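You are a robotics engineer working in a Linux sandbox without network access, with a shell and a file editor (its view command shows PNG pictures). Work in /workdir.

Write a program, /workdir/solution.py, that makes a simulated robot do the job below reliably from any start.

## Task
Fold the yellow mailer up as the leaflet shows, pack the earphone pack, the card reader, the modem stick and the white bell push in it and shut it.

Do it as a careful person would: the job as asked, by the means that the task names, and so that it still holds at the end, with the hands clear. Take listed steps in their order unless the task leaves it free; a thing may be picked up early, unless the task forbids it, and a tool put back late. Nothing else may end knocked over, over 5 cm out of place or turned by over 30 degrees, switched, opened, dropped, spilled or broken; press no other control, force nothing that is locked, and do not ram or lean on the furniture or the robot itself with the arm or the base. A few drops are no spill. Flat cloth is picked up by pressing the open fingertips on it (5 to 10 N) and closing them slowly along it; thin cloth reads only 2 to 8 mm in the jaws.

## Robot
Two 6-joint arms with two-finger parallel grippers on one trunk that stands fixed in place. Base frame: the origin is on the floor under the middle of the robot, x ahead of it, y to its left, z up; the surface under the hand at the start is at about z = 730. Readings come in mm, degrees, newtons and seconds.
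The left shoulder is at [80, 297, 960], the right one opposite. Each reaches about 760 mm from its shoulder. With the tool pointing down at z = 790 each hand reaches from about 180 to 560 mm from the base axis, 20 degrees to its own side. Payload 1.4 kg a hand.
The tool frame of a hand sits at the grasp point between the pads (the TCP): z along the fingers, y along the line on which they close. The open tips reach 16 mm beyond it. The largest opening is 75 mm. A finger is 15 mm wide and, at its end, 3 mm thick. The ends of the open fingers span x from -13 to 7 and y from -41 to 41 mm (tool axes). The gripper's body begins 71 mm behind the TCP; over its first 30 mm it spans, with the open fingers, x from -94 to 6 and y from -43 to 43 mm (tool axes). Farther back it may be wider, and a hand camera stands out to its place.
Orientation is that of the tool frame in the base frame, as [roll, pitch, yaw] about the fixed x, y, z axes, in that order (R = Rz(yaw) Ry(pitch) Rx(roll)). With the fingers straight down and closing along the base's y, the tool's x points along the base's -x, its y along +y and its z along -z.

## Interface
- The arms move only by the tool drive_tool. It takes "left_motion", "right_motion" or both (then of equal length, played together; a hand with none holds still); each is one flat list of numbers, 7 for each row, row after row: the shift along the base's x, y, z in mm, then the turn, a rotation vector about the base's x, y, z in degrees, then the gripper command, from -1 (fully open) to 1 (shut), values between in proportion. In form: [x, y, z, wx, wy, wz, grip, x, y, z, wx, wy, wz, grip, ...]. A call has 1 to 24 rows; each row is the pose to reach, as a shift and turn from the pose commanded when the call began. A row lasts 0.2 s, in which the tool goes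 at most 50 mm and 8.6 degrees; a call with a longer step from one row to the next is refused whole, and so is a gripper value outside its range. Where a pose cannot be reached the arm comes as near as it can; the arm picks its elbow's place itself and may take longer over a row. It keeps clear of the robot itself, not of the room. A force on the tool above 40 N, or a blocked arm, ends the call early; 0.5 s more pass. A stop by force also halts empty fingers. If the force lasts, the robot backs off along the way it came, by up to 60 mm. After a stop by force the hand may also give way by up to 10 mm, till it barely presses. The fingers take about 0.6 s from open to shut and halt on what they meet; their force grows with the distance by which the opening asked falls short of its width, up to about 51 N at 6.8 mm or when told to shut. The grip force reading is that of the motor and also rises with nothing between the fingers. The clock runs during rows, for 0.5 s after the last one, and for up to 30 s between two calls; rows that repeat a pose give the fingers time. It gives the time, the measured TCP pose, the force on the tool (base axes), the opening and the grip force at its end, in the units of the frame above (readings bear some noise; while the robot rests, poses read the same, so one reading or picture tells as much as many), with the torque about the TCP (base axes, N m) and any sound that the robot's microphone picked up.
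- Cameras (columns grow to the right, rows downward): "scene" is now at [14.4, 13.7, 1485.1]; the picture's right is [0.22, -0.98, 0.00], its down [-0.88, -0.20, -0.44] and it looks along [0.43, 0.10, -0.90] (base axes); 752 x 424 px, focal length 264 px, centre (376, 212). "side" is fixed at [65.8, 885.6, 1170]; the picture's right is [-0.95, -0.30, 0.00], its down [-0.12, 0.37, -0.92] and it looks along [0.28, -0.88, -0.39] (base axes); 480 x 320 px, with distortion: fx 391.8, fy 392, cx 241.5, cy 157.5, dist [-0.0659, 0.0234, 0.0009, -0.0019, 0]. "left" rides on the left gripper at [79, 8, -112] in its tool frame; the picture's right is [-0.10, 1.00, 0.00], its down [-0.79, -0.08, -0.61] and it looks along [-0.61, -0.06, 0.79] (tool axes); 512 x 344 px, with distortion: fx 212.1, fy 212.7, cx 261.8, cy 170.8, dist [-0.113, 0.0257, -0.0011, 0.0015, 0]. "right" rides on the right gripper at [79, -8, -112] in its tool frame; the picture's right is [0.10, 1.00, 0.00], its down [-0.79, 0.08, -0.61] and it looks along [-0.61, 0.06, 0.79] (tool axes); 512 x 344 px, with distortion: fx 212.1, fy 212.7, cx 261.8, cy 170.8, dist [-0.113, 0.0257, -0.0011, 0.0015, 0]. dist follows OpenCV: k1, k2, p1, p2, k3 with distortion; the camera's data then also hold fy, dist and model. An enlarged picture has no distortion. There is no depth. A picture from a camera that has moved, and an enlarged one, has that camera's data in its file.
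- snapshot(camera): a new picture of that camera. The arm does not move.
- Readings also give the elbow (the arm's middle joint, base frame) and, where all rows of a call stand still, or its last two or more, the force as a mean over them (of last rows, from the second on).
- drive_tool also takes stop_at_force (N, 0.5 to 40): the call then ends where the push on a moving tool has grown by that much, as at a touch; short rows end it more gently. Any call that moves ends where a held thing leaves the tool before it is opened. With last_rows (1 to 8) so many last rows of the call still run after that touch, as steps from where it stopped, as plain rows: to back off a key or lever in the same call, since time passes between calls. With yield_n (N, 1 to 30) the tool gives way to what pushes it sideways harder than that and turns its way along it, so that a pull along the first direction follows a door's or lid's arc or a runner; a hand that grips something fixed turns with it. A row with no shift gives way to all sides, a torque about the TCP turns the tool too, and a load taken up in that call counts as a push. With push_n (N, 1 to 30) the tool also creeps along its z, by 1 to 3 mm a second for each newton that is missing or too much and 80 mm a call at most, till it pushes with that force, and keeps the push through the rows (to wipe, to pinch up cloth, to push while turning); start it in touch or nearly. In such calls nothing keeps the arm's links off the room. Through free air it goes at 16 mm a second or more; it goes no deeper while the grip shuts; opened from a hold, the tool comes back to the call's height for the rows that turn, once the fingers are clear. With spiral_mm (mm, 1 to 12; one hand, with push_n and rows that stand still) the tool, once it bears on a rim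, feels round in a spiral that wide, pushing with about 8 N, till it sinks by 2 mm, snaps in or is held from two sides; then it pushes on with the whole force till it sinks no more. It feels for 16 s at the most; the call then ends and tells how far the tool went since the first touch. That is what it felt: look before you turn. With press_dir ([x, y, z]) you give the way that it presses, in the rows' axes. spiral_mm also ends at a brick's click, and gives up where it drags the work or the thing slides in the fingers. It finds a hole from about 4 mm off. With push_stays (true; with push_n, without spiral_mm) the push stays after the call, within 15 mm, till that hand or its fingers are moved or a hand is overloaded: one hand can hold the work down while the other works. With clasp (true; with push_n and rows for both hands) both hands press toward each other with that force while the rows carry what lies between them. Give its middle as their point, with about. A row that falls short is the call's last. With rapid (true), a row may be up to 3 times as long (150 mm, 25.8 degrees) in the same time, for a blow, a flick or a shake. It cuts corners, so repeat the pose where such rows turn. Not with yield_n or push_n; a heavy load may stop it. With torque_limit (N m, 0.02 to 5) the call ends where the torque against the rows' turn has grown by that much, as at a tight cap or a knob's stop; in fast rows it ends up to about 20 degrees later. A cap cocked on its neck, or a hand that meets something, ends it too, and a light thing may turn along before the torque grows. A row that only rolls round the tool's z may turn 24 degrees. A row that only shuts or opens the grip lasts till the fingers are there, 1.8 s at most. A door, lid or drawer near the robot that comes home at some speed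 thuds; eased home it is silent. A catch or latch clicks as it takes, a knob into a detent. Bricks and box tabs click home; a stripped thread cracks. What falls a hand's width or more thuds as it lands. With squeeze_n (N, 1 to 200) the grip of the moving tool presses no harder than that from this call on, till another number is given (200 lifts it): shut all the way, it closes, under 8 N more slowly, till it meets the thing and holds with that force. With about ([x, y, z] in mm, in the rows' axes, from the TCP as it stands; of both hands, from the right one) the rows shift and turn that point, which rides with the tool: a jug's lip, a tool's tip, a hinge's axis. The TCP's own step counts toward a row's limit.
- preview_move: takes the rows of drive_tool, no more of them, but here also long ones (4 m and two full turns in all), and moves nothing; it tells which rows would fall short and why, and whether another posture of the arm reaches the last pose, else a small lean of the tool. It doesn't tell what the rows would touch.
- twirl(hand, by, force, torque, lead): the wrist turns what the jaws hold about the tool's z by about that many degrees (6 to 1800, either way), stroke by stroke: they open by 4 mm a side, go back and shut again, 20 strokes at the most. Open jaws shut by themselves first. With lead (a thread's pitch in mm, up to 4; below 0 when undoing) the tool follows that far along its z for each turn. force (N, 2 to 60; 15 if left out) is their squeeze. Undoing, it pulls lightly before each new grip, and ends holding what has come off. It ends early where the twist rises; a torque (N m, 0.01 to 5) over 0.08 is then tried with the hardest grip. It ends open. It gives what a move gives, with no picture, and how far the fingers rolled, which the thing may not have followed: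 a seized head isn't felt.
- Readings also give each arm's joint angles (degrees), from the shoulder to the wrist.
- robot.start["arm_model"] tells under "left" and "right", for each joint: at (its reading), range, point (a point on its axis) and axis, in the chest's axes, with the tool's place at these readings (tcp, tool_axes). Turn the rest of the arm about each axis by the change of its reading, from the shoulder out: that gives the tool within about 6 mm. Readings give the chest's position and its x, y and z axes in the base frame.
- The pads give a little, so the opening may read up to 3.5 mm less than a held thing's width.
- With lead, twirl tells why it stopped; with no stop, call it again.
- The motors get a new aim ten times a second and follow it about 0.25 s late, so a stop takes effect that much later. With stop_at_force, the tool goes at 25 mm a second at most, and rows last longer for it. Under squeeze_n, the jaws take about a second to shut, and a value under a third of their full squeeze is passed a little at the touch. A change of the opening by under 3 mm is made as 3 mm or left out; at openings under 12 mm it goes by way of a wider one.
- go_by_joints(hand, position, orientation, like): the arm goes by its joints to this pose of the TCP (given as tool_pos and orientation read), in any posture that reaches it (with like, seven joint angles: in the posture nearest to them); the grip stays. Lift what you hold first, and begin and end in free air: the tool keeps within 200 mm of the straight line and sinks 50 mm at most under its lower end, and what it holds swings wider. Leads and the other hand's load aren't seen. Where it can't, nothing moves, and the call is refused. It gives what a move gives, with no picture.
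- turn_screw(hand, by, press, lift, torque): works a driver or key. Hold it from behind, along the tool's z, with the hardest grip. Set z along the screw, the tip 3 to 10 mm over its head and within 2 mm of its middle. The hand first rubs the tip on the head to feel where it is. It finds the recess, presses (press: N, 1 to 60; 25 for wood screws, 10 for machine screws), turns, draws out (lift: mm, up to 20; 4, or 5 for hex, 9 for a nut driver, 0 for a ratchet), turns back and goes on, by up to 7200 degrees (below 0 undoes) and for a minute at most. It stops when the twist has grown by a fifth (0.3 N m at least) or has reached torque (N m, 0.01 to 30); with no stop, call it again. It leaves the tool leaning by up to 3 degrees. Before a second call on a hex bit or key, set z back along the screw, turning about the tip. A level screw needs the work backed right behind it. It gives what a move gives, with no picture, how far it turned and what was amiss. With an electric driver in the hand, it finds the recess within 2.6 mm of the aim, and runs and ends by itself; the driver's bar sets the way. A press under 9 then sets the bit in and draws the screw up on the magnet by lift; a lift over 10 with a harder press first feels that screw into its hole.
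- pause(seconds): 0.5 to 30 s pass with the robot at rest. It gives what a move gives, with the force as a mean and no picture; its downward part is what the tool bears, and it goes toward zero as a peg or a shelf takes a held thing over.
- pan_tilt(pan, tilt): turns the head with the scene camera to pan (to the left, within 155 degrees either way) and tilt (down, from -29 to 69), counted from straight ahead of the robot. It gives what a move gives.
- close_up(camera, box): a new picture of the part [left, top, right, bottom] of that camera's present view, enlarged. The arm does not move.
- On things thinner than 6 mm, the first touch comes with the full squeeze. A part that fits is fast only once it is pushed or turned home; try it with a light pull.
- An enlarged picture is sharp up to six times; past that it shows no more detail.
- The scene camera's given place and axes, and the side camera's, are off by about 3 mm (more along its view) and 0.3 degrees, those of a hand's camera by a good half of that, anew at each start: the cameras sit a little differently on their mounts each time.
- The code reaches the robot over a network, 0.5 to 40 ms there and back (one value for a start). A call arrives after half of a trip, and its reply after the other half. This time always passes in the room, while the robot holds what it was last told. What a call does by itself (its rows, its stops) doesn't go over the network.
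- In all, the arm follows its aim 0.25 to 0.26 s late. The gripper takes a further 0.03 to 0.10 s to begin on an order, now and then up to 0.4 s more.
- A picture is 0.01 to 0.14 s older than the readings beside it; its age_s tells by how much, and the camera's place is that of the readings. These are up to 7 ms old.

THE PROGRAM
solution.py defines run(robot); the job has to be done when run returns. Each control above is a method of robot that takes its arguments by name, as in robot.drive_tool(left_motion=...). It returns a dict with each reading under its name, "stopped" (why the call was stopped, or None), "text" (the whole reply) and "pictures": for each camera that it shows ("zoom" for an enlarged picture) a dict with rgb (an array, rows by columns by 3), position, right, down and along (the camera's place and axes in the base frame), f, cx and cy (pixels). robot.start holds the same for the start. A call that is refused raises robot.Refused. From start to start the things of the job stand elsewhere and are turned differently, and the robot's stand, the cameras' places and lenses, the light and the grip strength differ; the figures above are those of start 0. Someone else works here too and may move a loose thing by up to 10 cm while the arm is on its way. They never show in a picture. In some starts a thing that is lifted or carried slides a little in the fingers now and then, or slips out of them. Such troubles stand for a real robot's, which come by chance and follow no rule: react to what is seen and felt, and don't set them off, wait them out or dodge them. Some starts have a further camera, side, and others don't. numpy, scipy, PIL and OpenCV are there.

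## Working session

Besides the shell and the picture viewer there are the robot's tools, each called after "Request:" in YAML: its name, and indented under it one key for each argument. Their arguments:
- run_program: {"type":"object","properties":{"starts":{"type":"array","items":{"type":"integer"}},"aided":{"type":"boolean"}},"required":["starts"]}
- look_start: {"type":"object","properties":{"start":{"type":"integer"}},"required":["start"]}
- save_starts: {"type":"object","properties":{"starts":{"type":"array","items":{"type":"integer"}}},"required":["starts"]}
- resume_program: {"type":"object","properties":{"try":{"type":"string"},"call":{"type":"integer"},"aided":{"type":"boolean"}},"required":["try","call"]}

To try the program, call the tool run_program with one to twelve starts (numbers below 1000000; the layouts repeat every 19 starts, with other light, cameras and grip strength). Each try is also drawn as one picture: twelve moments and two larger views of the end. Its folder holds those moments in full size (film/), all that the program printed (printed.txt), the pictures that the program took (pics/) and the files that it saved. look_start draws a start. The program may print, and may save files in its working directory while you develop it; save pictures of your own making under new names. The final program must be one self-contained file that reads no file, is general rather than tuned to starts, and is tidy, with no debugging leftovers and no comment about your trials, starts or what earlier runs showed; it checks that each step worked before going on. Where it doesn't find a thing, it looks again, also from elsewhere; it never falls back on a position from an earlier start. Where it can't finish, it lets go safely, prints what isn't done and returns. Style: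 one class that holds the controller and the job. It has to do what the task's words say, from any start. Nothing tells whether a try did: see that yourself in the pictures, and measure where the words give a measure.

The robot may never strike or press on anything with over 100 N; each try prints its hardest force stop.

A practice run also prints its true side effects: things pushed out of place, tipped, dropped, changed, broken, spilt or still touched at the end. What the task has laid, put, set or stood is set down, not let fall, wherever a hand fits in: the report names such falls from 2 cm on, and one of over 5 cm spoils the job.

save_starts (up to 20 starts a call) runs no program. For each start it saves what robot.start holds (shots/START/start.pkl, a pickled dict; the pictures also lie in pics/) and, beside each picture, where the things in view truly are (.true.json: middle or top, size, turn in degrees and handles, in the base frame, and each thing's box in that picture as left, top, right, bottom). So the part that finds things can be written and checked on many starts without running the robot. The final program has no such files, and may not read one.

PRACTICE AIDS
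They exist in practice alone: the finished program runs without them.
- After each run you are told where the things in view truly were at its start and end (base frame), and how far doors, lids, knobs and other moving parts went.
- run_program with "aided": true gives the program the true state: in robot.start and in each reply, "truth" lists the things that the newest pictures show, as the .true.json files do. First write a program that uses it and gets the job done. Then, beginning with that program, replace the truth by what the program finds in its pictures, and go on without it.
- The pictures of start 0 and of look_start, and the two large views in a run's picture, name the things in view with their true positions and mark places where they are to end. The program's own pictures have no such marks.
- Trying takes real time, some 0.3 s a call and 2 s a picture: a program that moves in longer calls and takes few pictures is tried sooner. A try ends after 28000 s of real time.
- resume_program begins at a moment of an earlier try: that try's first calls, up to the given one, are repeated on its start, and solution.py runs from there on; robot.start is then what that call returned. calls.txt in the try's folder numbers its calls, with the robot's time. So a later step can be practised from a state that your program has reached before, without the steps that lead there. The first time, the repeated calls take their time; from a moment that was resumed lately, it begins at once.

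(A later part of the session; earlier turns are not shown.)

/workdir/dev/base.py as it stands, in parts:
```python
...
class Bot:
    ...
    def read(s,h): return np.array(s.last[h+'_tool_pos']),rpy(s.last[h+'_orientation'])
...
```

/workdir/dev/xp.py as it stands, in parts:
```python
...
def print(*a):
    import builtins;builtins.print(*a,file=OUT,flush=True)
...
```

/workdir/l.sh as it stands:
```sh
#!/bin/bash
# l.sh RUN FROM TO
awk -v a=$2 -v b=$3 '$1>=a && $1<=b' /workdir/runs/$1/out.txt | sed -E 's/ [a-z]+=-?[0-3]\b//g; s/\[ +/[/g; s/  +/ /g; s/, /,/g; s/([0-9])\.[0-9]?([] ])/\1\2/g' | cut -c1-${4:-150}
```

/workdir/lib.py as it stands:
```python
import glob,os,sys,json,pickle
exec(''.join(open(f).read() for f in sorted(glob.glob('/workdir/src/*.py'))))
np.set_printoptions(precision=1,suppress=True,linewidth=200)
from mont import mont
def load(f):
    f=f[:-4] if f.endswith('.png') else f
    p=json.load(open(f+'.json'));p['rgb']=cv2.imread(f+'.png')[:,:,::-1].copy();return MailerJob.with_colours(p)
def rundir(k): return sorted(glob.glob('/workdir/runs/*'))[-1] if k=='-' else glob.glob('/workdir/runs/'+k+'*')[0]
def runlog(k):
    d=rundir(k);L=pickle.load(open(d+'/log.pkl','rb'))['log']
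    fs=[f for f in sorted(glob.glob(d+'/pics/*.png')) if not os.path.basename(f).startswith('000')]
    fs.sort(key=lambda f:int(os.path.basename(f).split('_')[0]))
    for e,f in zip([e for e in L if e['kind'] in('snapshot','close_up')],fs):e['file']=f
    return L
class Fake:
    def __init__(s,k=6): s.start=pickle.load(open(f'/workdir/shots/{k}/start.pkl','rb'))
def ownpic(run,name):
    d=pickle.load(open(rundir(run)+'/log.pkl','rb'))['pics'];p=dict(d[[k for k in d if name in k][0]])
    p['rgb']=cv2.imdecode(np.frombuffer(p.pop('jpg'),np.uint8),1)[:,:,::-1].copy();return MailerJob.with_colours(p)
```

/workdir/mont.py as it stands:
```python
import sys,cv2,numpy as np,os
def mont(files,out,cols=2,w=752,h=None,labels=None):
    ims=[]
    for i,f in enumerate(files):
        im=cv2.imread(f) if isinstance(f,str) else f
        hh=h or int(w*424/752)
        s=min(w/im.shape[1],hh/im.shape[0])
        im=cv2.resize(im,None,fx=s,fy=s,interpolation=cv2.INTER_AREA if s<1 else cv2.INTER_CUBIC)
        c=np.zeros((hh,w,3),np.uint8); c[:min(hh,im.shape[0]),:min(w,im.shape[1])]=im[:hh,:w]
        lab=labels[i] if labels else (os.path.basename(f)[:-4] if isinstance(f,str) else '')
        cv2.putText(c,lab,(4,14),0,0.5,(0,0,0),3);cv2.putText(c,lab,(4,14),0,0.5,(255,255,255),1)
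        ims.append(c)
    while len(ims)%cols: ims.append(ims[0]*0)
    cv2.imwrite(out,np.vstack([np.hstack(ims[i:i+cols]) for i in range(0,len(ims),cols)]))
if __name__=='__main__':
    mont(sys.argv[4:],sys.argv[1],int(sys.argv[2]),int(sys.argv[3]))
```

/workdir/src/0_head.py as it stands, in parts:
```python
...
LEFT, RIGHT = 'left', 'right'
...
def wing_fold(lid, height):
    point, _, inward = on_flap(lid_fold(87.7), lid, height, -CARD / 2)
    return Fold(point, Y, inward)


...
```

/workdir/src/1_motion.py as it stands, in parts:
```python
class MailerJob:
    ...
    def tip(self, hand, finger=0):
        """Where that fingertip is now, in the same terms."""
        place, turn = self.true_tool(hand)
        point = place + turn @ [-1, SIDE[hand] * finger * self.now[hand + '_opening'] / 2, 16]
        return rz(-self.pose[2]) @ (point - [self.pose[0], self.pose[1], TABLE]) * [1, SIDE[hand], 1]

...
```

```bash
cd /workdir && python3 - <<'E'
exec(open('lib.py').read())
for r,a,b,h in(('068_start32',460,472,LEFT),('068_start33',592,604,RIGHT),('068_start19',410,421,LEFT),('068_start32',507,518,RIGHT)):
  L=pickle.load(open(rundir(r)+'/log.pkl','rb'))['log'];s=MailerJob(Fake());print(r,h)
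  for e in L:
    if a<=e['n']<=b and 'now' in e:
        s.now=e['now'];s.arm=e['arm'];s.pose=e['pose'];f=wing_fold(e['angles']['lid'],55);t=s.tip(h);o,u=np.array([f.outward,f.up])@(t-f.point)
        T={x['name'][14:]:x for x in e['truth'] or []};m=T.get('')
        print(e['n'],'lid%.0f ang %.0f r %.0f'%(e['angles']['lid'],np.degrees(np.arctan2(u,o)),np.hypot(o,u)),t.round(),np.round(s.now[h+'_contact_force']),m and (m['centre'][:2],m['yaw']+90),[T[k]['now'] for k in('lid',h+' lid wing') if k in T])
E
```

```text
068_start32 left
460 lid-2 ang -14 r 75 [ 83. 160. 134.] [ 8.  3. -1.] ([452.0, 41.0], 0.0) [0.3]
461 lid-2 ang -27 r 43 [ 83. 126. 116.] [-3.  0.  0.] ([452.0, 41.0], 0.0) [0.3]
462 lid-2 ang 13 r 42 [ 54. 129. 113.] [10.  1. -1.] ([452.0, 41.0], 0.0) [10.0]
463 lid-2 ang 30 r 41 [ 43. 123. 120.] [10.  4. -2.] ([452.0, 41.0], 0.0) [14.4]
464 lid-2 ang 41 r 37 [ 39. 116. 123.] [ 9.  4. -3.] ([451.0, 41.0], 0.0) [17.2]
465 lid-2 ang 50 r 35 [ 37. 110. 123.] [7. 3. 1.] ([451.0, 41.0], 0.0) [19.8]
466 lid-2 ang 59 r 33 [ 35. 105. 124.] [10.  5. -1.] ([451.0, 41.0], 0.0) [24.8]
467 lid-2 ang 69 r 31 [ 35.  99. 124.] [ 9.  5. -0.] ([451.0, 41.0], 0.0) [28.2]
468 lid-2 ang 81 r 26 [ 38.  92. 127.] [12.  6. -2.] ([451.0, 41.0], 0.0) [30.5]
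469 lid-2 ang 98 r 22 [ 42.  85. 129.] [11.  6. -2.] ([451.0, 41.0], 0.0) [13.3, 38.5]
470 lid-2 ang 119 r 17 [ 49.  79. 131.] [7. 9. 0.] ([455.0, 38.0], -1.0) [12.1, 52.1]
471 lid-2 ang 170 r 14 [ 62.  74. 131.] [4. 9. 3.] ([460.0, 32.0], -4.0) [11.1, 67.2]
472 lid-2 ang 169 r 14 [ 61.  74. 131.] [ 3. 10.  3.] ([460.0, 32.0], -4.0) [10.9, 67.1]
068_start33 right
592 lid-3 ang -14 r 71 [ 83. 157. 138.] [ 6. -2. -2.] ([448.0, 44.0], 181.0) [-1.1]
593 lid-3 ang -28 r 41 [ 84. 124. 120.] [ 8. -2. -2.] ([448.0, 44.0], 181.0) [-1.1]
594 lid-3 ang 14 r 41 [ 54. 127. 114.] [ 6. -1. -0.] ([448.0, 44.0], 181.0) [7.8]
595 lid-3 ang 32 r 40 [ 43. 122. 123.] [ 9. -3. -1.] ([447.0, 44.0], 181.0) [12.5]
596 lid-3 ang 42 r 38 [ 39. 116. 124.] [ 7. -3.  1.] ([447.0, 44.0], 181.0) [15.8]
597 lid-3 ang 53 r 35 [ 37. 108. 125.] [ 8. -4. -1.] ([447.0, 44.0], 181.0) [19.3]
598 lid-3 ang 64 r 32 [ 36. 102. 127.] [ 9. -5. -0.] ([447.0, 43.0], 181.0) [21.2]
599 lid-3 ang 76 r 29 [ 36.  95. 129.] [12. -5. -2.] ([447.0, 43.0], 181.0) [26.4]
600 lid-3 ang 89 r 26 [ 39.  88. 131.] [ 9. -6. -1.] ([447.0, 43.0], 181.0) [12.5, 34.7]
601 lid-3 ang 105 r 22 [ 44.  82. 133.] [ 6. -6. -0.] ([447.0, 44.0], 181.0) [12.3, 44.5]
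602 lid-3 ang 130 r 17 [ 52.  77. 135.] [  3. -10.   3.] ([449.0, 49.0], 183.0) [11.4, 57.0]
603 lid-3 ang -162 r 16 [ 70.  72. 134.] [ -0. -10.   4.] ([450.0, 55.0], 186.0) [9.0, 73.0]
604 lid-3 ang -163 r 16 [ 70.  72. 134.] [-0. -9.  3.] ([450.0, 55.0], 186.0) [8.8, 72.9]
068_start19 left
410 lid5 ang -15 r 73 [ 73. 158. 138.] [10.  3. -1.] ([451.0, 46.0], 185.0) [1.4]
411 lid5 ang -29 r 41 [ 76. 124. 121.] [-0.  0.  1.] ([451.0, 46.0], 185.0) [1.3]
412 lid5 ang 13 r 39 [ 48. 125. 114.] [11.  2. -1.] ([451.0, 46.0], 185.0) [11.6]
413 lid5 ang 29 r 40 [ 38. 123. 115.] [ 9.  3. -1.] ([451.0, 46.0], 185.0) [20.4]
414 lid5 ang 43 r 40 [ 29. 117. 116.] [ 8.  5. -2.] ([450.0, 46.0], 185.0) [33.8]
415 lid5 ang 60 r 42 [ 20. 108. 114.] [ 9.  4. -1.] ([450.0, 46.0], 185.0) [55.8]
416 lid5 ang 88 r 51 [  6.  90. 115.] [ 7.  3. -3.] ([451.0, 46.0], 185.0) [91.3]
417 lid5 ang 110 r 43 [ 16.  73. 118.] [ 4.  1. -2.] ([451.0, 46.0], 185.0) [113.0]
418 lid5 ang 133 r 41 [ 26.  60. 122.] [4. 1. 0.] ([451.0, 46.0], 185.0) [2.6, 130.9]
419 lid5 ang 154 r 41 [ 39.  51. 119.] [-0.  3. -2.] ([451.0, 46.0], 185.0) [1.8, 147.9]
420 lid5 ang 172 r 39 [ 51.  49. 120.] [-3.  2.  4.] ([451.0, 46.0], 185.0) [1.1, 161.4]
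421 lid5 ang 173 r 40 [ 51.  48. 121.] [-4.  3.  3.] ([451.0, 46.0], 185.0) [1.1, 162.3]
068_start32 right
507 lid0 ang -13 r 74 [ 78. 160. 139.] [10. -4. -1.] ([452.0, 44.0], 0.0) [-1.2]
508 lid0 ang -26 r 42 [ 80. 125. 120.] [ 1. -2.  4.] ([452.0, 44.0], 0.0) [-1.2]
509 lid0 ang 16 r 40 [ 51. 126. 115.] [10. -2. -2.] ([452.0, 44.0], 0.0) [11.6]
510 lid0 ang 29 r 39 [ 42. 122. 119.] [ 9. -4. -1.] ([451.0, 44.0], 0.0) [16.1]
511 lid0 ang 42 r 39 [ 36. 117. 119.] [ 9. -4. -1.] ([451.0, 44.0], 0.0) [25.9]
512 lid0 ang 58 r 40 [ 27. 109. 117.] [ 7. -4. -1.] ([451.0, 44.0], 0.0) [47.8]
513 lid0 ang 85 r 50 [ 11.  92. 114.] [ 6. -2. -2.] ([452.0, 44.0], 0.0) [87.4]
514 lid0 ang 107 r 45 [ 18.  74. 118.] [ 2. -1. -2.] ([452.0, 44.0], 0.0) [110.1]
515 lid0 ang 129 r 41 [ 30.  62. 120.] [ 5. -1. -1.] ([452.0, 44.0], 0.0) [-2.2, 127.4]
516 lid0 ang 148 r 39 [ 41.  54. 120.] [-1. -2.  3.] ([452.0, 45.0], 0.0) [-3.5, 142.2]
517 lid0 ang 170 r 39 [ 55.  49. 120.] [-6. -6.  3.] ([452.0, 45.0], 0.0) [-4.4, 159.2]
518 lid0 ang 171 r 39 [ 55.  49. 121.] [-4. -3.  2.] ([452.0, 45.0], 0.0) [-4.4, 159.9]
```

```bash
cd /workdir && ./l.sh 068_start33 118 192 100; ./l.sh 068_start26 258 296 100
```

```text
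118 STOP None ['row 11 (row 11: the arm is stretched; short by 0 mm and 0 degrees)']
118 laying out the blank: a pose was out of reach
126 look [0 1 0] M[372,-106,732],-39,t0 
129 landed l [133 124 1] F [5 0 6] o0 M[372,-106,732],-39,t0 
129 landed r [133 124 -1 ] F [2 -1 4] o0 M[372,-106,732],-39,t0 
130 slid l [138 123 2 ] F [-2 -4 5] o0 M[373,-63,732],-42,t0 
130 slid r [122 106 -0] F [-1 4 4] o0 M[373,-63,732],-42,t0 
131 settled l [136 127 1] F [0 -7 10] o0 M[373,-63,732],-42,t0 
131 settled r [124 108 -0] F [-2 -1 6] o0 M[373,-63,732],-42,t0 
136 look [0 2 0] M[373,-63,732],-42,t0 !!lfea=-6/0
136 == slid t=150 M[373,-63,732],-42,t0 
139 hold r [102 31 4] F [1 3 23] o0 M[373,-63,732],-42,t0 
142 table l [-135 81 -0] F [0 1 6] o66 M[373,-63,732],-42,t0 
144 down 8 l [-124 79 -0] F [-4 0 6] o66 M[373,-63,732],-42,t0 
145 pushed 12 l [-122 79 0] F [-10 1 0] o67 M[373,-63,732],-42,t0 
146 lift l [-114 81 45] F [-1 1 -1] o67 M[376,-64,745],-42,t12 ba=12 fr=5
147 lift l [-65 77 114] F [4 0 -3] o66 M[374,-62,736],-42,t4 ba=4
148 starting the walls: the edge slipped off the finger
155 look [0 2 0] M[374,-62,734],-42,t2 ba=4 
155 == slid t=181 M[374,-62,734],-42,t2 ba=4
158 hold r [106 29 4] F [2 3 23] o0 M[374,-62,736],-42,t5 ba=5
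161 table l [-138 81 -0] F [-1 1 4] o66 M[374,-62,732],-42,t1 
163 down 8 l [-123 80 -0] F [-7 1 8] o66 M[374,-62,733],-42,t1
164 pushed 14 l [-121 79 2] F [-13 2 0] o67 M[374,-62,734],-42,t2
165 lift l [-109 83 50] F [-2 1 -2] o67 M[379,-63,750],-43,t17 ba=17
166 lift l [-63 74 113] F [5 1 -3] o66 M[388,-72,772],-43,t41 ba=40 fr=5
167 starting the walls: the edge slipped off the finger
174 look [1 2 0] M[376,-61,732],-43,t0 ba=10 !!ba=4/10 li=7/0
174 == slid t=212 M[376,-61,732],-43,t0 ba=10
177 hold r [105 28 4] F [-1 2 23] o0 M[377,-62,742],-43,t10 ba=10
180 table l [-134 78 -0] F [-1 -1 7] o65 M[376,-61,732],-43,t1
182 down 8 l [-124 77 -0] F [-3 1 8] o65 M[377,-61,733],-43,t1
183 pushed 11 l [-122 77 2] F [-5 -1 0] o66 M[377,-61,734],-43,t2
184 lift l [-113 79 48] F [1 -1 -1] o65 M[379,-62,749],-44,t16 ba=16
185 lift l [-72 76 109] F [-2 2 -1] o65 M[388,-70,771],-44,t39 ba=39 fr=4
186 off l [-141 79 35] F [-2 0 -1] o65 M[379,-62,745],-44,t12 ba=12
187 hook l [-114 67 10 ] F [-5 -1 -1] o46 M[379,-61,740],-44,t8 ba=8
188 shelf l [-89 69 63] F [-4 1 4] o20 M[383,-64,756],-44,t24 ba=23
189 pinched l [-80 69 77 ] F [-3 2 4] o3 M[385,-65,758],-45,t25 ba=25 fr=8
190 stood l [-57 69 42] F [-10 0 8] o3 M[381,-61,731],-45,t0 fr=90
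258 look [-5 0 0] M[328,-63,732],-39,t0 !!lfea=-6/0
258 == slid t=324 M[328,-63,732],-39,t0 
261 hold r [104 29 4] F [1 4 24] o0 M[329,-63,732],-39,t0 
264 table l [-136 80 -0] F [-1 0 7] o66 M[329,-63,732],-39,t0 
266 down 8 l [-123 80 -0] F [-1 -1 7] o66 M[329,-63,732],-39,t0 
267 pushed 12 l [-121 81 1] F [-11 0 -4] o67 M[329,-63,732],-39,t0 
268 lift l [-114 80 48 ] F [2 -1 -2] o67 M[331,-63,745],-39,t13 ba=13 fr=5
269 lift l [-60 72 120] F [4 0 -3] o66 M[329,-62,732],-39,t1
270 off l [-137 80 37] F [7 -1 -3] o66 M[329,-62,732],-39,t1
271 hook l [-108 70 13] F [-3 -1 -1] o45 M[331,-61,732],-40,t1
272 shelf l [-72 66 79] F [3 2 0] o20 M[331,-61,732],-40,t1
273 starting the walls: the fingers closed beside the card
280 look [-4 0 0] M[332,-61,732],-40,t0 
280 == slid t=364 M[332,-61,732],-40,t0
283 hold r [105 29 4] F [1 2 22] o0 M[332,-61,733],-40,t1
286 table l [-135 80 -1 ] F [-2 0 5] o66 M[332,-61,732],-40,t1
288 down 8 l [-124 81 -0] F [-3 -1 6] o66 M[332,-61,732],-40,t1
289 pushed 14 l [-121 82 0] F [-12 1 -1] o66 M[332,-61,732],-40,t1
290 lift l [-112 83 50] F [-3 0 -1] o66 M[335,-62,748],-41,t15 ba=15 fr=4
291 lift l [-76 76 106] F [3 0 -3] o66 M[342,-67,767],-41,t35 ba=34 fr=11
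292 off l [-138 81 37] F [5 0 -3] o66 M[335,-61,745],-41,t12 ba=12
293 hook l [-113 71 9] F [0 -1 -3] o45 M[334,-61,741],-41,t9 ba=8
294 shelf l [-92 70 59 ] F [-3 2 6] o20 M[338,-63,754],-41,t22 ba=21
295 pinched l [-86 70 70] F [-5 2 6] o3 M[338,-63,753],-41,t20 ba=20 fr=15
296 stood l [-59 71 43] F [-3 1 7] o3 M[335,-60,731],-41,t0 fr=90
```

```bash
cd /workdir && wc -l src/*.py && cat ed.py mk.sh final.sh && cat src/0_head.py src/1_motion.py
```

```text
  342 src/0_head.py
  159 src/1_motion.py
  219 src/2_vision.py
  131 src/3_hands.py
  186 src/4_walls.py
  154 src/5_sides.py
  258 src/6_pack.py
   82 src/7_shut.py
   30 src/8_run.py
 1561 total
def sub(f,a,b,n=1):
    import glob;f=glob.glob('/workdir/src/'+f+'*')[0];s=open(f).read();assert s.count(a)>=1,(f,a);open(f,'w').write(s.replace(a,b) if n==0 else s.replace(a,b,n))
def cut(f,a,b,new):
    import glob;f=glob.glob('/workdir/src/'+f+'*')[0];s=open(f).read();i=s.index(a);j=s.index(b,i) if b else len(s);open(f,'w').write(s[:i]+new+s[j:])
#!/bin/bash
# mk.sh EXPERIMENT [RUN MARK]
cd /workdir; cat src/*.py dev/h.py dev/$1.py > solution.py
if [ -n "$2" ]; then python3 - $2 $3 $4 <<'P'
import sys,glob,pickle,base64
d=glob.glob('/workdir/runs/'+sys.argv[1]+'*')[0];m=pickle.load(open(d+'/log.pkl','rb'))['marks'][sys.argv[2]]
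if len(sys.argv)>3:m['n']=int(sys.argv[3]);m['loose']=1
open('/workdir/solution.py','a').write('RESUME=%r\n'%base64.b64encode(pickle.dumps(m)));print(d.split('/')[-1],m['n'])
P
fi
python3 -c "import solution"
#!/bin/bash
# builds the clean solution.py
cd /workdir; cat src/*.py | grep -vE '^\s*self\.(st|note|mark)\(' > solution.py; python3 -c "import solution"; wc -l solution.py
"""Fold the yellow mailer, pack the four things in it and shut it.

Lengths are in mm, angles in degrees, forces in N. The mailer's own frame has its origin on the table
under the middle of the base, x toward the lid and y to the left. Moves are written for the left hand
and mirrored for the right one.
"""
import contextlib
import itertools
import re
from collections import namedtuple

import cv2
import numpy as np
from scipy.spatial.transform import Rotation

LEFT, RIGHT = 'left', 'right'
HANDS = (LEFT, RIGHT)
SIDE = {LEFT: 1, RIGHT: -1}
OTHER = {LEFT: RIGHT, RIGHT: LEFT}
TABLE = 730.0
CARD = 3.0
FULL = 75.0
WORK_POSE = np.array([372.0, 0, 0])
SHUTTING_POSE = np.array([408.0, 0, 0])
OWN_BODY = np.array([[168, 430, 875], [168, -430, 875], [60, -430, 875], [60, 430, 875.0]])
LINK = np.vstack([np.eye(3), -np.eye(3)]) * 55
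GRIPPER = np.array([(x, side * y, z) for side in (1, -1) for x, y, z in
                    ((0, 45, 20), (-98, 70, -45), (10, 70, -45), (-98, 45, -105), (98, 25, -95), (98, 25, -130), (-44, 40, -200))])
# What a pixel shows: no mailer, a face, a cut edge or a step in shading; and the cost of drawing one where another is seen.
BARE, FACE, CUT, STEP, HIDDEN = range(5)
MISMATCH = np.array([[0, 1, 0.5, 1], [1, 0, 0.8, 0.6], [0.8, 0.5, 0, 0.3], [1, 0.1, 0.4, 0]])
DOWN = np.diag([-1.0, 1.0, -1.0])

JOINT_LOW = np.array([-146, -86, 20, -86, 4, -116.0])
JOINT_HIGH = np.array([171, 116, 173, 86, 176, 116.0])
JOINT_HOME = np.array([0, 0, 90, 90, 90, 0.0])
JOINT_POINTS = np.array([[60, 0, 919.1], [80, 0, 960], [80, 0, 1224], [325, 0, 1284], [364.5, 0, 1210], [325, 0, 1174.7]])
STIFFNESS = np.array([80, 75, 80, 20, 20, 20.0])
STICTION = np.array([0.24, 0.74, 0.57, 0.48, 0.44, 0.48])
ARM_PRIOR = np.array([3] * 6 + [6, 6, 3] + [2.5] * 3 + [0.5, 0.5, 0.7])

# A fingertip's place: point, the tool's rotation, opening, the tip's shift along the jaws, push.
Aim = namedtuple('Aim', 'point rotation opening shift force')
Panel = namedtuple('Panel', 'parent hinge axis outline')
# A fold: a point on the crease, and the way that the flap points at 0 and at 90 degrees.
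Fold = namedtuple('Fold', 'point outward up')
# A thing's length, width and height; the middle of its near side in the box; the hand's tilt from the lid and its lean.
Thing = namedtuple('Thing', 'size place tilt lean')
Sighting = namedtuple('Sighting', 'score x y yaw size')
X, Y, Z = np.eye(3)

THINGS = {'modem stick': Thing((78, 28, 16), (26, 43), -21, 14), 'white bell push': Thing((70, 30, 18), (24, -42), -21, 20),
          'card reader': Thing((58, 36, 16), (-22, 38), -5, 13), 'earphone pack': Thing((60, 40, 17), (-24, -38), -5, 11)}
CELL = 2.0
PLAN = np.arange(40, 880, CELL), np.arange(-700, 700, CELL)
PLAN_HEIGHT = 10


def rot(vector):
    return cv2.Rodrigues(np.radians(np.array(vector, float)))[0]


def rx(angle):
    return rot([angle, 0, 0])


def ry(angle):
    return rot([0, angle, 0])


def rz(angle):
    return rot([0, 0, angle])


def rotvec(matrix):
    return np.degrees(Rotation.from_matrix(matrix).as_rotvec())


def sin(angle):
    return np.sin(np.radians(angle))


def cos(angle):
    return np.cos(np.radians(angle))


def unit(vector):
    return vector / max(np.linalg.norm(vector), 1e-6)


def between(a, b, part):
    """The aim that lies this part of the way from one aim to another."""
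    turn = rot(part * rotvec(b.rotation @ a.rotation.T)) @ a.rotation
    return Aim(*[u + part * (v - u) for u, v in zip(a, b)])._replace(rotation=turn)


def chain(hand, joints):
    """The tool's place and rotation, and a point on each joint's axis and that axis."""
    side = SIDE[hand]
    homes = JOINT_POINTS + [0, 300 * side, 0]
    directions = np.array([[0, 0, -side], [0, 1, 0], [0, 1, 0], [0, 1, 0], [side, 0, 0], [0, 0, side]], float)
    turn, shift, points, axes = np.eye(3), np.zeros(3), [], []
    for home, direction, angle in zip(homes, directions, joints - JOINT_HOME):
        points.append(turn @ home + shift)
        axes.append(turn @ direction)
        step = rot(direction * angle)
        shift = shift + turn @ (home - step @ home)
        turn = turn @ step
    return turn @ [281, 300 * side, 1043.7] + shift, turn @ DOWN, np.array(points), np.array(axes)


def inverse(hand, point, rotation, tip, joints):
    """Joint angles near the given ones that bring a tip of the tool to a point. At a joint's limit the tool leans."""
    for _ in range(40):
        at, turn, points, axes = chain(hand, joints)
        at = at + turn @ tip
        miss = np.r_[point - at, 25 * np.radians(rotvec(rotation @ turn.T))]
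        jacobian = np.vstack([np.cross(axes, at - points).T, 25 * axes.T])
        for _ in range(2):
            step = np.degrees(np.linalg.solve(jacobian.T @ jacobian + 4 * np.eye(6), jacobian.T @ miss))
            jacobian[:, np.where(step < 0, joints <= JOINT_LOW, joints >= JOINT_HIGH)] = 0
        if np.abs(step).max() < 0.005:
            break
        joints = np.clip(joints + step * min(1, 15 / np.abs(step).max()), JOINT_LOW, JOINT_HIGH)
    return joints


def arm_errors(hand, joints, camera=False):
    """How joint offsets, a shifted base, a shifted camera and a tilted base displace and turn the tool or its camera."""
    at, turn, points, axes = chain(hand, joints)
    shift = np.hstack([np.radians(np.cross(axes, at - points).T), np.eye(3), camera * turn,
                       np.radians(np.cross(np.eye(3), at - points[0]).T)])
    return np.vstack([shift, np.hstack([axes.T, np.zeros((3, 6)), np.eye(3)])])


def mailer_panels():
    """The flat blank as a tree of hinged panels."""
    def mirrored(outline):
        return [(x, -y) for x, y in reversed(outline)]

    def both(outline):
        return outline + mirrored(outline)

    panels = {
        'base': Panel(None, (0, 0), (1, 0), both([(-61.5, 98.2), (61.5, 98.2)])),
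        'front': Panel('base', (-61.5, 0), (0, 1), both(
            [(-113.5, 2), (-115, 5.6), (-118.6, 9.2), (-124.3, 11), (-124.3, 95.3), (-61.5, 95.3)])),
        'back': Panel('base', (61.5, 0), (0, -1), both([(61.5, 95.3), (124.5, 95.3)])),
        'lid': Panel('back', (124.5, 0), (0, -1), both([(124.5, 87.7), (243.5, 87.7)])),
        'flap': Panel('lid', (243.5, 0), (0, -1), both(
            [(243.5, 82.3), (279, 82.3), (287.5, 80.5), (294.5, 76), (299, 69), (300.8, 60.5)])),
    }
    for hand, side in SIDE.items():
        for name, parent, y, outline in (
                ('front ear', 'front', 95.3,
                 [(-122.3, 95.3), (-120.3, 127), (-106.5, 152.3), (-69, 152.3), (-64.3, 148), (-64.3, 95.3)]),
                ('back ear', 'back', 95.3,
                 [(64.5, 95.3), (64.5, 148), (69, 152.3), (106.5, 152.3), (120.5, 127), (122.3, 95.3)]),
                ('wing', 'lid', 87.7, [(127, 87.7), (128.7, 96), (132.8, 105), (140, 114), (152, 125), (165, 133.5),
                                       (178, 140.7), (218.8, 140.7), (237.4, 87.7)]),
                ('outer', 'base', 98.2,
                 [(-61.5, 98.2), (-63.2, 104), (-63.2, 161.5), (63.2, 161.5), (63.2, 104), (61.5, 98.2)]),
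                ('top', hand + ' outer', 161.5, [(-58.8, 161.5), (-58.6, 168.3), (58.6, 168.3), (58.8, 161.5)]),
                ('inner', hand + ' top', 168.3, [(-58.6, 168.3), (-55.7, 229), (55.7, 229), (58.6, 168.3)])):
            panels[f'{hand} {name}'] = Panel(parent, (0, y * side), (side, 0), outline if side > 0 else mirrored(outline))
    return {name: panel._replace(outline=np.array(panel.outline, float)) for name, panel in panels.items()}


PANELS = mailer_panels()


def panel_frames(pose, angles):
    """For each panel the rotation and shift that take the flat blank's points to the base frame."""
    frames = {'base': (rz(pose[2]), np.array([pose[0], pose[1], TABLE + CARD / 2]))}
    for name, panel in PANELS.items():
        if panel.parent:
            turn, shift = frames[panel.parent]
            fold, hinge = rot(np.r_[panel.axis, 0] * angles.get(name, 0)), np.r_[panel.hinge, 0]
            frames[name] = turn @ fold, shift + turn @ (hinge - fold @ hinge)
    return frames


def on_flap(fold, angle, radius, gap=0.0):
    """A point on a turned flap's outer face or a gap off it, and the ways along the flap and into the fold."""
    along = cos(angle) * fold.outward + sin(angle) * fold.up
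    inward = cos(angle) * fold.up - sin(angle) * fold.outward
    return fold.point + radius * along - (CARD / 2 + gap) * inward, along, inward


SIDE_FOLD = Fold(np.array([0, 98.2, CARD / 2]), Y, Z)


def wall_fold(end, y):
    """The front (-1) or back (1) wall's fold."""
    return Fold(np.array([61.5 * end, y, CARD / 2]), end * X, Z)


def base_fold(y):
    """The back crease, with the base as the part that turns."""
    return wall_fold(1, y)._replace(outward=-X)


def lid_fold(y):
    return Fold(np.array([61.5, y, 64.5]), Z, -X)


def flap_fold(lid, y):
    return Fold(*on_flap(lid_fold(y), lid, 119, -CARD / 2))


def ear_fold(end, wall, height):
    point, _, inward = on_flap(wall_fold(end, 95.3), wall, height, -CARD / 2)
    return Fold(point, Y, inward)


def wing_fold(lid, height):
    point, _, inward = on_flap(lid_fold(87.7), lid, height, -CARD / 2)
    return Fold(point, Y, inward)


def inside(outline, points):
    a, b, x, y = outline, np.roll(outline, -1, 0), points[..., :1], points[..., 1:2]
    with np.errstate(all='ignore'):
        crossing = a[:, 0] + (y - a[:, 1]) * (b[:, 0] - a[:, 0]) / (b[:, 1] - a[:, 1])
        return (((a[:, 1] > y) != (b[:, 1] > y)) & (x < crossing)).sum(-1) % 2 == 1


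def rim(outline, step):
    """Points along an outline, each with its outward direction."""
    after = np.roll(outline, -1, 0)
    sense = np.sign(np.sum(outline[:, 0] * after[:, 1] - outline[:, 1] * after[:, 0]))
    rows = []
    for a, b in zip(outline, after):
        length = np.linalg.norm(b - a)
        count, (x, y) = int(round(length / step)), sense * (b - a) / length
        rows += [np.r_[a + (b - a) * (i + 0.5) / count, y, -x] for i in range(count)]
    return np.array(rows)


def blank_rim(step):
    """The same for the outer edge of the whole flat blank, without the tabs."""
    rows = np.vstack([rim(panel.outline, step) for panel in PANELS.values()])
    for reach in (1.5, 5.5):
        rows = rows[~np.any([inside(p.outline, rows[:, :2] + reach * rows[:, 2:]) for p in PANELS.values()], 0)]
    return rows[~((np.abs(rows[:, 1]) > 228) & (np.abs(np.abs(rows[:, 0]) - 32) < 14))]


def project(picture, points):
    offset = points - picture['position']
    depth = offset @ picture['along']
    depth = np.where(depth > 5, depth, np.nan)
    x, y = offset @ picture['right'] / depth, offset @ picture['down'] / depth
    if picture.get('dist') is not None:
        k1, k2, p1, p2, k3 = picture['dist']
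        r = x * x + y * y
        gain = 1 + k1 * r + k2 * r * r + k3 * r ** 3
        x, y = x * gain + 2 * p1 * x * y + p2 * (r + 2 * x * x), y * gain + p1 * (r + 2 * y * y) + 2 * p2 * x * y
    return np.stack([picture['cx'] + picture['f'] * x, picture['cy'] + picture.get('fy', picture['f']) * y], -1) - 0.5


def displaced(picture, change, about):
    """The picture with its camera shifted by change[:3] and turned by change[3:] about a point."""
    turn = rot(change[3:])
    axes = {key: turn @ picture[key] for key in ('right', 'down', 'along')}
    return {**picture, **axes, 'position': about + change[:3] + turn @ (picture['position'] - about)}


def sample(image, pixels):
    pixels = np.nan_to_num(pixels, nan=-9).astype(np.float32)
    return cv2.remap(image, pixels[..., 0], pixels[..., 1], cv2.INTER_LINEAR,
                     borderMode=cv2.BORDER_CONSTANT, borderValue=(np.nan,) * 4)


def side_states(hand):
    """How a side may be at rest: from flat, over sprung back by more or less, to latched."""
    states = [dict(zip((f'{hand} outer', f'{hand} top', f'{hand} inner'), angles)) for angles in
              ((0, 0, 0), (18, 0, 0), (40, 0, 0), (50, 20, 5), (52, 22, 52), (51, 41, 67), (90, 88, 92))]
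    return states[:-1] + [states[-1] | dict.fromkeys(('front', 'back', f'{hand} front ear', f'{hand} back ear'), 90)]


def cut_edges(name):
    """Which sides of a panel's outline are cut, not creased."""
    outline = PANELS[name].outline
    middles = (outline + np.roll(outline, -1, 0)) / 2
    creases = [panel for other, panel in PANELS.items() if panel.parent and name in (other, panel.parent)]
    return np.all([np.abs((middles - panel.hinge) @ panel.axis[::-1]) > 0.1 for panel in creases], 0)


CUTS = {name: cut_edges(name) for name in PANELS}
LAYERS = sorted(PANELS, key=lambda name: 'base outer front back lid flap ear top inner wing'.index(name.split()[-1]))


def drawing(picture, pose, angles):
    """What each pixel would show of the mailer. Panels seen from inside go first, in the order of their layers."""
    frames, faces = panel_frames(pose, angles), []
    for layer, name in enumerate(LAYERS):
        turn, shift = frames[name]
        facing = np.sign((picture['position'] - shift) @ turn[:, 2])
        outline = PANELS[name].outline @ turn[:, :2].T + shift
        faces.append((-facing, facing * layer, name, outline[:, None] + np.outer([facing, -facing], CARD / 2 * turn[:, 2])))
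    faces.sort()
    pixels = (16 * project(picture, np.vstack([face[-1] for face in faces]))).astype(np.int32)
    kinds = np.full(picture['rgb'].shape[:2], BARE, np.uint8)
    for *_, name, corners in faces:
        ends, pixels = pixels[:len(corners)], pixels[len(corners):]
        cv2.fillPoly(kinds, list(np.hstack([ends, np.vstack([ends[1:], ends[:1]])[:, ::-1]])[CUTS[name]]), CUT, shift=4)
        cv2.fillPoly(kinds, [ends[:, 0].copy()], FACE, shift=4)
        cv2.polylines(kinds, [ends[:, 0].copy()], True, STEP, shift=4)
    return kinds


def misfit(picture, pose, angles):
    """Roughly the number of pixels that speak against this state of the mailer."""
    return np.sum(MISMATCH * cv2.calcHist([drawing(picture, pose, angles), picture['kinds']], [0, 1], None, [4, 4], [0, 4, 0, 4]))


def corners_of(thing):
    box = np.array(list(itertools.product((-0.5, 0.5), (-0.5, 0.5), (0, 1)))) * thing.size
    return box @ rz(thing.yaw).T + [thing.x, thing.y, TABLE]


def on_plan(camera, points):
    """The outline that these points cover in the view from above, in sixteenths of a cell."""
    rays = points - camera
    spots = camera + rays * (TABLE + PLAN_HEIGHT - camera[2]) / rays[:, 2:]
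    return cv2.convexHull(np.int32(16 * (spots[:, 1::-1] - [PLAN[1][0], PLAN[0][0]]) / CELL))


def clearance(aim, points):
    """Roughly how far the nearest of the points is from the fingers, the gripper's body, its camera and the wrist."""
    x, y, z = ((points - aim.point) @ aim.rotation).T
    out = np.abs(y) - aim.opening / 2
    parts = ([z, -z - 62, x - 7, 0.6 * z - 0.8 * x - 6, -out, out - 3 + 0.37 * z],
             [z + 62, -z - 140, x - 7, -x - 94, out - 28], [z + 113, -z - 143, x - 94, -x, np.abs(y) - 22],
             [z + 145, np.hypot(x + 44, y) - 75])
    return min(np.max(part, 0).min() for part in parts)


class Unfinished(Exception):
    """A step that did not work."""


class MailerJob:
    def __init__(self, robot):
        self.robot = robot
        self.now = robot.start
        self.pose = np.zeros(3)
        self.angles = {name: 0.0 for name, panel in PANELS.items() if panel.parent}
        self.things = {}
        self.laid_in = set()
        self.scene = None
        self.scene_error = np.zeros(6)
        self.arm = {hand: np.zeros(len(ARM_PRIOR)) for hand in HANDS}
        self.aims, self.ordered, self.joints, self.slack = {}, {}, {}, {}
        self.adrift = set()
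        self.carrying = False
        self.clicks = 0
        self.room = 595.0
        for hand in HANDS:
            self.take_reading(hand)

    # ------------------------------------------------------------------ moving the arms

    def call(self, control, **arguments):
        try:
            reply = getattr(self.robot, control)(**arguments)
        except self.robot.Refused as refusal:
            self.break_off(str(refusal))
        if 'left_tool_pos' in reply:
            self.now = reply
        self.clicks += str(reply.get('heard')).count('click')
        return reply

    def read_joints(self, hand):
        return np.delete(self.now[hand + '_joint angles'], 2)

    def read_tool(self, hand):
        turn = Rotation.from_euler('xyz', self.now[hand + '_orientation'], degrees=True).as_matrix()
        return np.array(self.now[hand + '_tool_pos'], float), turn

    def true_tool(self, hand):
        place, turn = self.read_tool(hand)
        error = arm_errors(hand, self.read_joints(hand)) @ self.arm[hand]
        return place + error[:3], rot(error[3:]) @ turn

    def take_reading(self, hand):
        """Go on from where the hand is, as the robot does after a stop."""
        place, turn = self.true_tool(hand)
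        opening = self.aims[hand].opening if hand in self.aims else FULL
        self.aims[hand] = Aim(place + turn @ [-1, 0, 16], turn, opening, 0, np.zeros(3))
        self.ordered[hand] = self.read_tool(hand)
        self.joints[hand] = self.read_joints(hand)
        self.slack[hand] = np.zeros(6)

    def break_off(self, reason):
        self.adrift.update(HANDS)
        self.carrying = False
        for hand in HANDS:
            self.take_reading(hand)
        raise Unfinished(reason)

    def aim(self, hand, point, angles, opening=0, finger=0, force=(0, 0, 0), pose=None, tilt=np.eye(3)):
        """A fingertip's place in the mailer's frame, or in the frame of another pose on the table.

        angles: the yaw, the tilt of the jaws' line and the tilt about that line. At yaw 0 the jaws close
        along y and finger 1 is the outer one; at yaw -90 they close along x and finger 1 is the far one.
        """
        pose = self.pose if pose is None else pose
        mirror = np.diag([1, SIDE[hand], 1])
        frame = rz(pose[2]) @ mirror
        turn = frame @ tilt @ rz(angles[0]) @ rx(-angles[1]) @ ry(-angles[2]) @ DOWN @ mirror
        return Aim(frame @ point + [pose[0], pose[1], TABLE], turn, opening, SIDE[hand] * finger * opening / 2, frame @ force)

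    def tip(self, hand, finger=0):
        """Where that fingertip is now, in the same terms."""
        place, turn = self.true_tool(hand)
        point = place + turn @ [-1, SIDE[hand] * finger * self.now[hand + '_opening'] / 2, 16]
        return rz(-self.pose[2]) @ (point - [self.pose[0], self.pose[1], TABLE]) * [1, SIDE[hand], 1]

    def miss(self, hand):
        """The way from where the aimed fingertip is to where it should be."""
        place, turn = self.true_tool(hand)
        return self.aims[hand].point - place - turn @ [-1, self.aims[hand].shift, 16]

    def order(self, hand, aim):
        """The pose to command so that the soft, sticking arm really comes to the aim and pushes as asked."""
        tip = np.array([-1, aim.shift, 16])
        error = arm_errors(hand, self.joints[hand]) @ self.arm[hand]
        rotation = rot(-error[3:]) @ aim.rotation
        joints = inverse(hand, aim.point - error[:3] + (rotation - aim.rotation) @ tip, rotation, tip, self.joints[hand])
        at, turn, points, axes = chain(hand, joints)
        joints = joints + np.degrees(np.cross(axes, at + turn @ tip - points) @ aim.force / 1000 / STIFFNESS)
        self.slack[hand] = np.clip(self.slack[hand] + (joints - self.joints[hand]) / 0.2, -1, 1)
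        self.joints[hand] = joints = np.clip(joints, JOINT_LOW, JOINT_HIGH)
        return chain(hand, joints + self.slack[hand] * STICTION)[:2]

    def move(self, paths, speed=1.0, wait=0, **options):
        """Take each hand through its aims, the hands in step with each other."""
        paths = {hand: [path] if isinstance(path, Aim) else path for hand, path in paths.items()}
        rows = {hand: [] for hand in paths}
        for index in range(max(len(path) for path in paths.values())):
            legs = {hand: (self.aims[hand], path[min(index, len(path) - 1)]) for hand, path in paths.items()}
            count = int(np.ceil(max(max(np.linalg.norm(b.point - a.point) / 30, np.linalg.norm(b.force - a.force) / 8,
                                        np.linalg.norm(rotvec(b.rotation @ a.rotation.T)) / 6, 0.01)
                                    for a, b in legs.values()) / speed))
            for hand, (a, b) in legs.items():
                for part in np.linspace(0, 1, count + 1)[1:]:
                    aim = between(a, b, part)
                    rows[hand].append((*self.order(hand, aim), np.clip(aim.opening, 0, FULL)))
                self.aims[hand] = b
        self.drive({hand: path + path[-1:] * wait for hand, path in rows.items()}, **options)

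    def eased(self, rows, scale):
        """The rows with more put in where a step would be too long for one."""
        eased = {hand: [(*self.ordered[hand], None)] for hand in rows}
        for row in zip(*rows.values()):
            ways = [(path, at - path[-1][0], rotvec(to @ path[-1][1].T), opening)
                    for path, (at, to, opening) in zip(eased.values(), row)]
            count = int(max(max(np.linalg.norm(shift) / 46, np.linalg.norm(turn) / 7.5) for _, shift, turn, _ in ways) / scale) + 1
            for path, shift, turn, opening in ways:
                place, rotation, _ = path[-1]
                path += [(place + part * shift, rot(part * turn) @ rotation, opening) for part in np.linspace(0, 1, count + 1)[1:]]
        return {hand: path[1:] for hand, path in eased.items()}

    def drive(self, rows, **options):
        """Play rows of commanded poses. Card that springs out of the jaws is no reason to leave off."""
        resumed, rapid = 0, 'push_n' not in options
        while any(rows.values()):
            rows, motions = self.eased(rows, 3 if rapid else 1), {}
            turned = [max(np.linalg.norm(rotvec(to @ self.ordered[hand][1].T)) for hand, (_, to, _) in zip(rows, row))
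                      for row in zip(*rows.values())]
            played = next((index for index, angle in enumerate(turned[:24]) if angle > 120), 24)
            for hand, path in rows.items():
                place, turn = self.ordered[hand]
                motions[hand + '_motion'] = [float(value) for at, to, opening in path[:played]
                                             for value in (*(at - place), *rotvec(to @ turn.T), 1 - 2 * opening / FULL)]
                self.ordered[hand] = path[:played][-1][:2]
            reply = self.call('drive_tool', **motions, rapid=rapid, **options)
            stop = reply['stopped'] or any('out of reach' in key for key in reply) and 'a pose was out of reach'
            if stop:
                self.adrift.update(HANDS)
                if 'left the tool' not in stop or self.carrying or resumed > 3:
                    self.break_off(stop)
                count, row = max(map(len, rows.values())), re.search(r'row (\d+)', stop)
                rows = {hand: rows.get(hand, [(*self.ordered[hand], self.aims[hand].opening)] * count) for hand in HANDS}
                self.ordered = {hand: self.read_tool(hand) for hand in HANDS}
                played, resumed = min(int(row[1]), count) - 1 if row else 0, resumed + 1
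            rows = {hand: path[played:] for hand, path in rows.items()}

    def parked(self, hand):
        return self.aim(hand, (300, 400, 170), (0, 0, 10), FULL, pose=np.zeros(3))

    def rest_exactly(self, hand):
        """Park by an absolute move, which also settles what the robot takes as its commanded pose."""
        aim = self.parked(hand)
        place, turn = self.order(hand, aim)
        self.call('go_by_joints', hand=hand, position=place.tolist(),
                  orientation=Rotation.from_matrix(turn).as_euler('xyz', degrees=True).tolist())
        self.aims[hand], self.ordered[hand] = aim, (place, turn)
        self.adrift.discard(hand)
```

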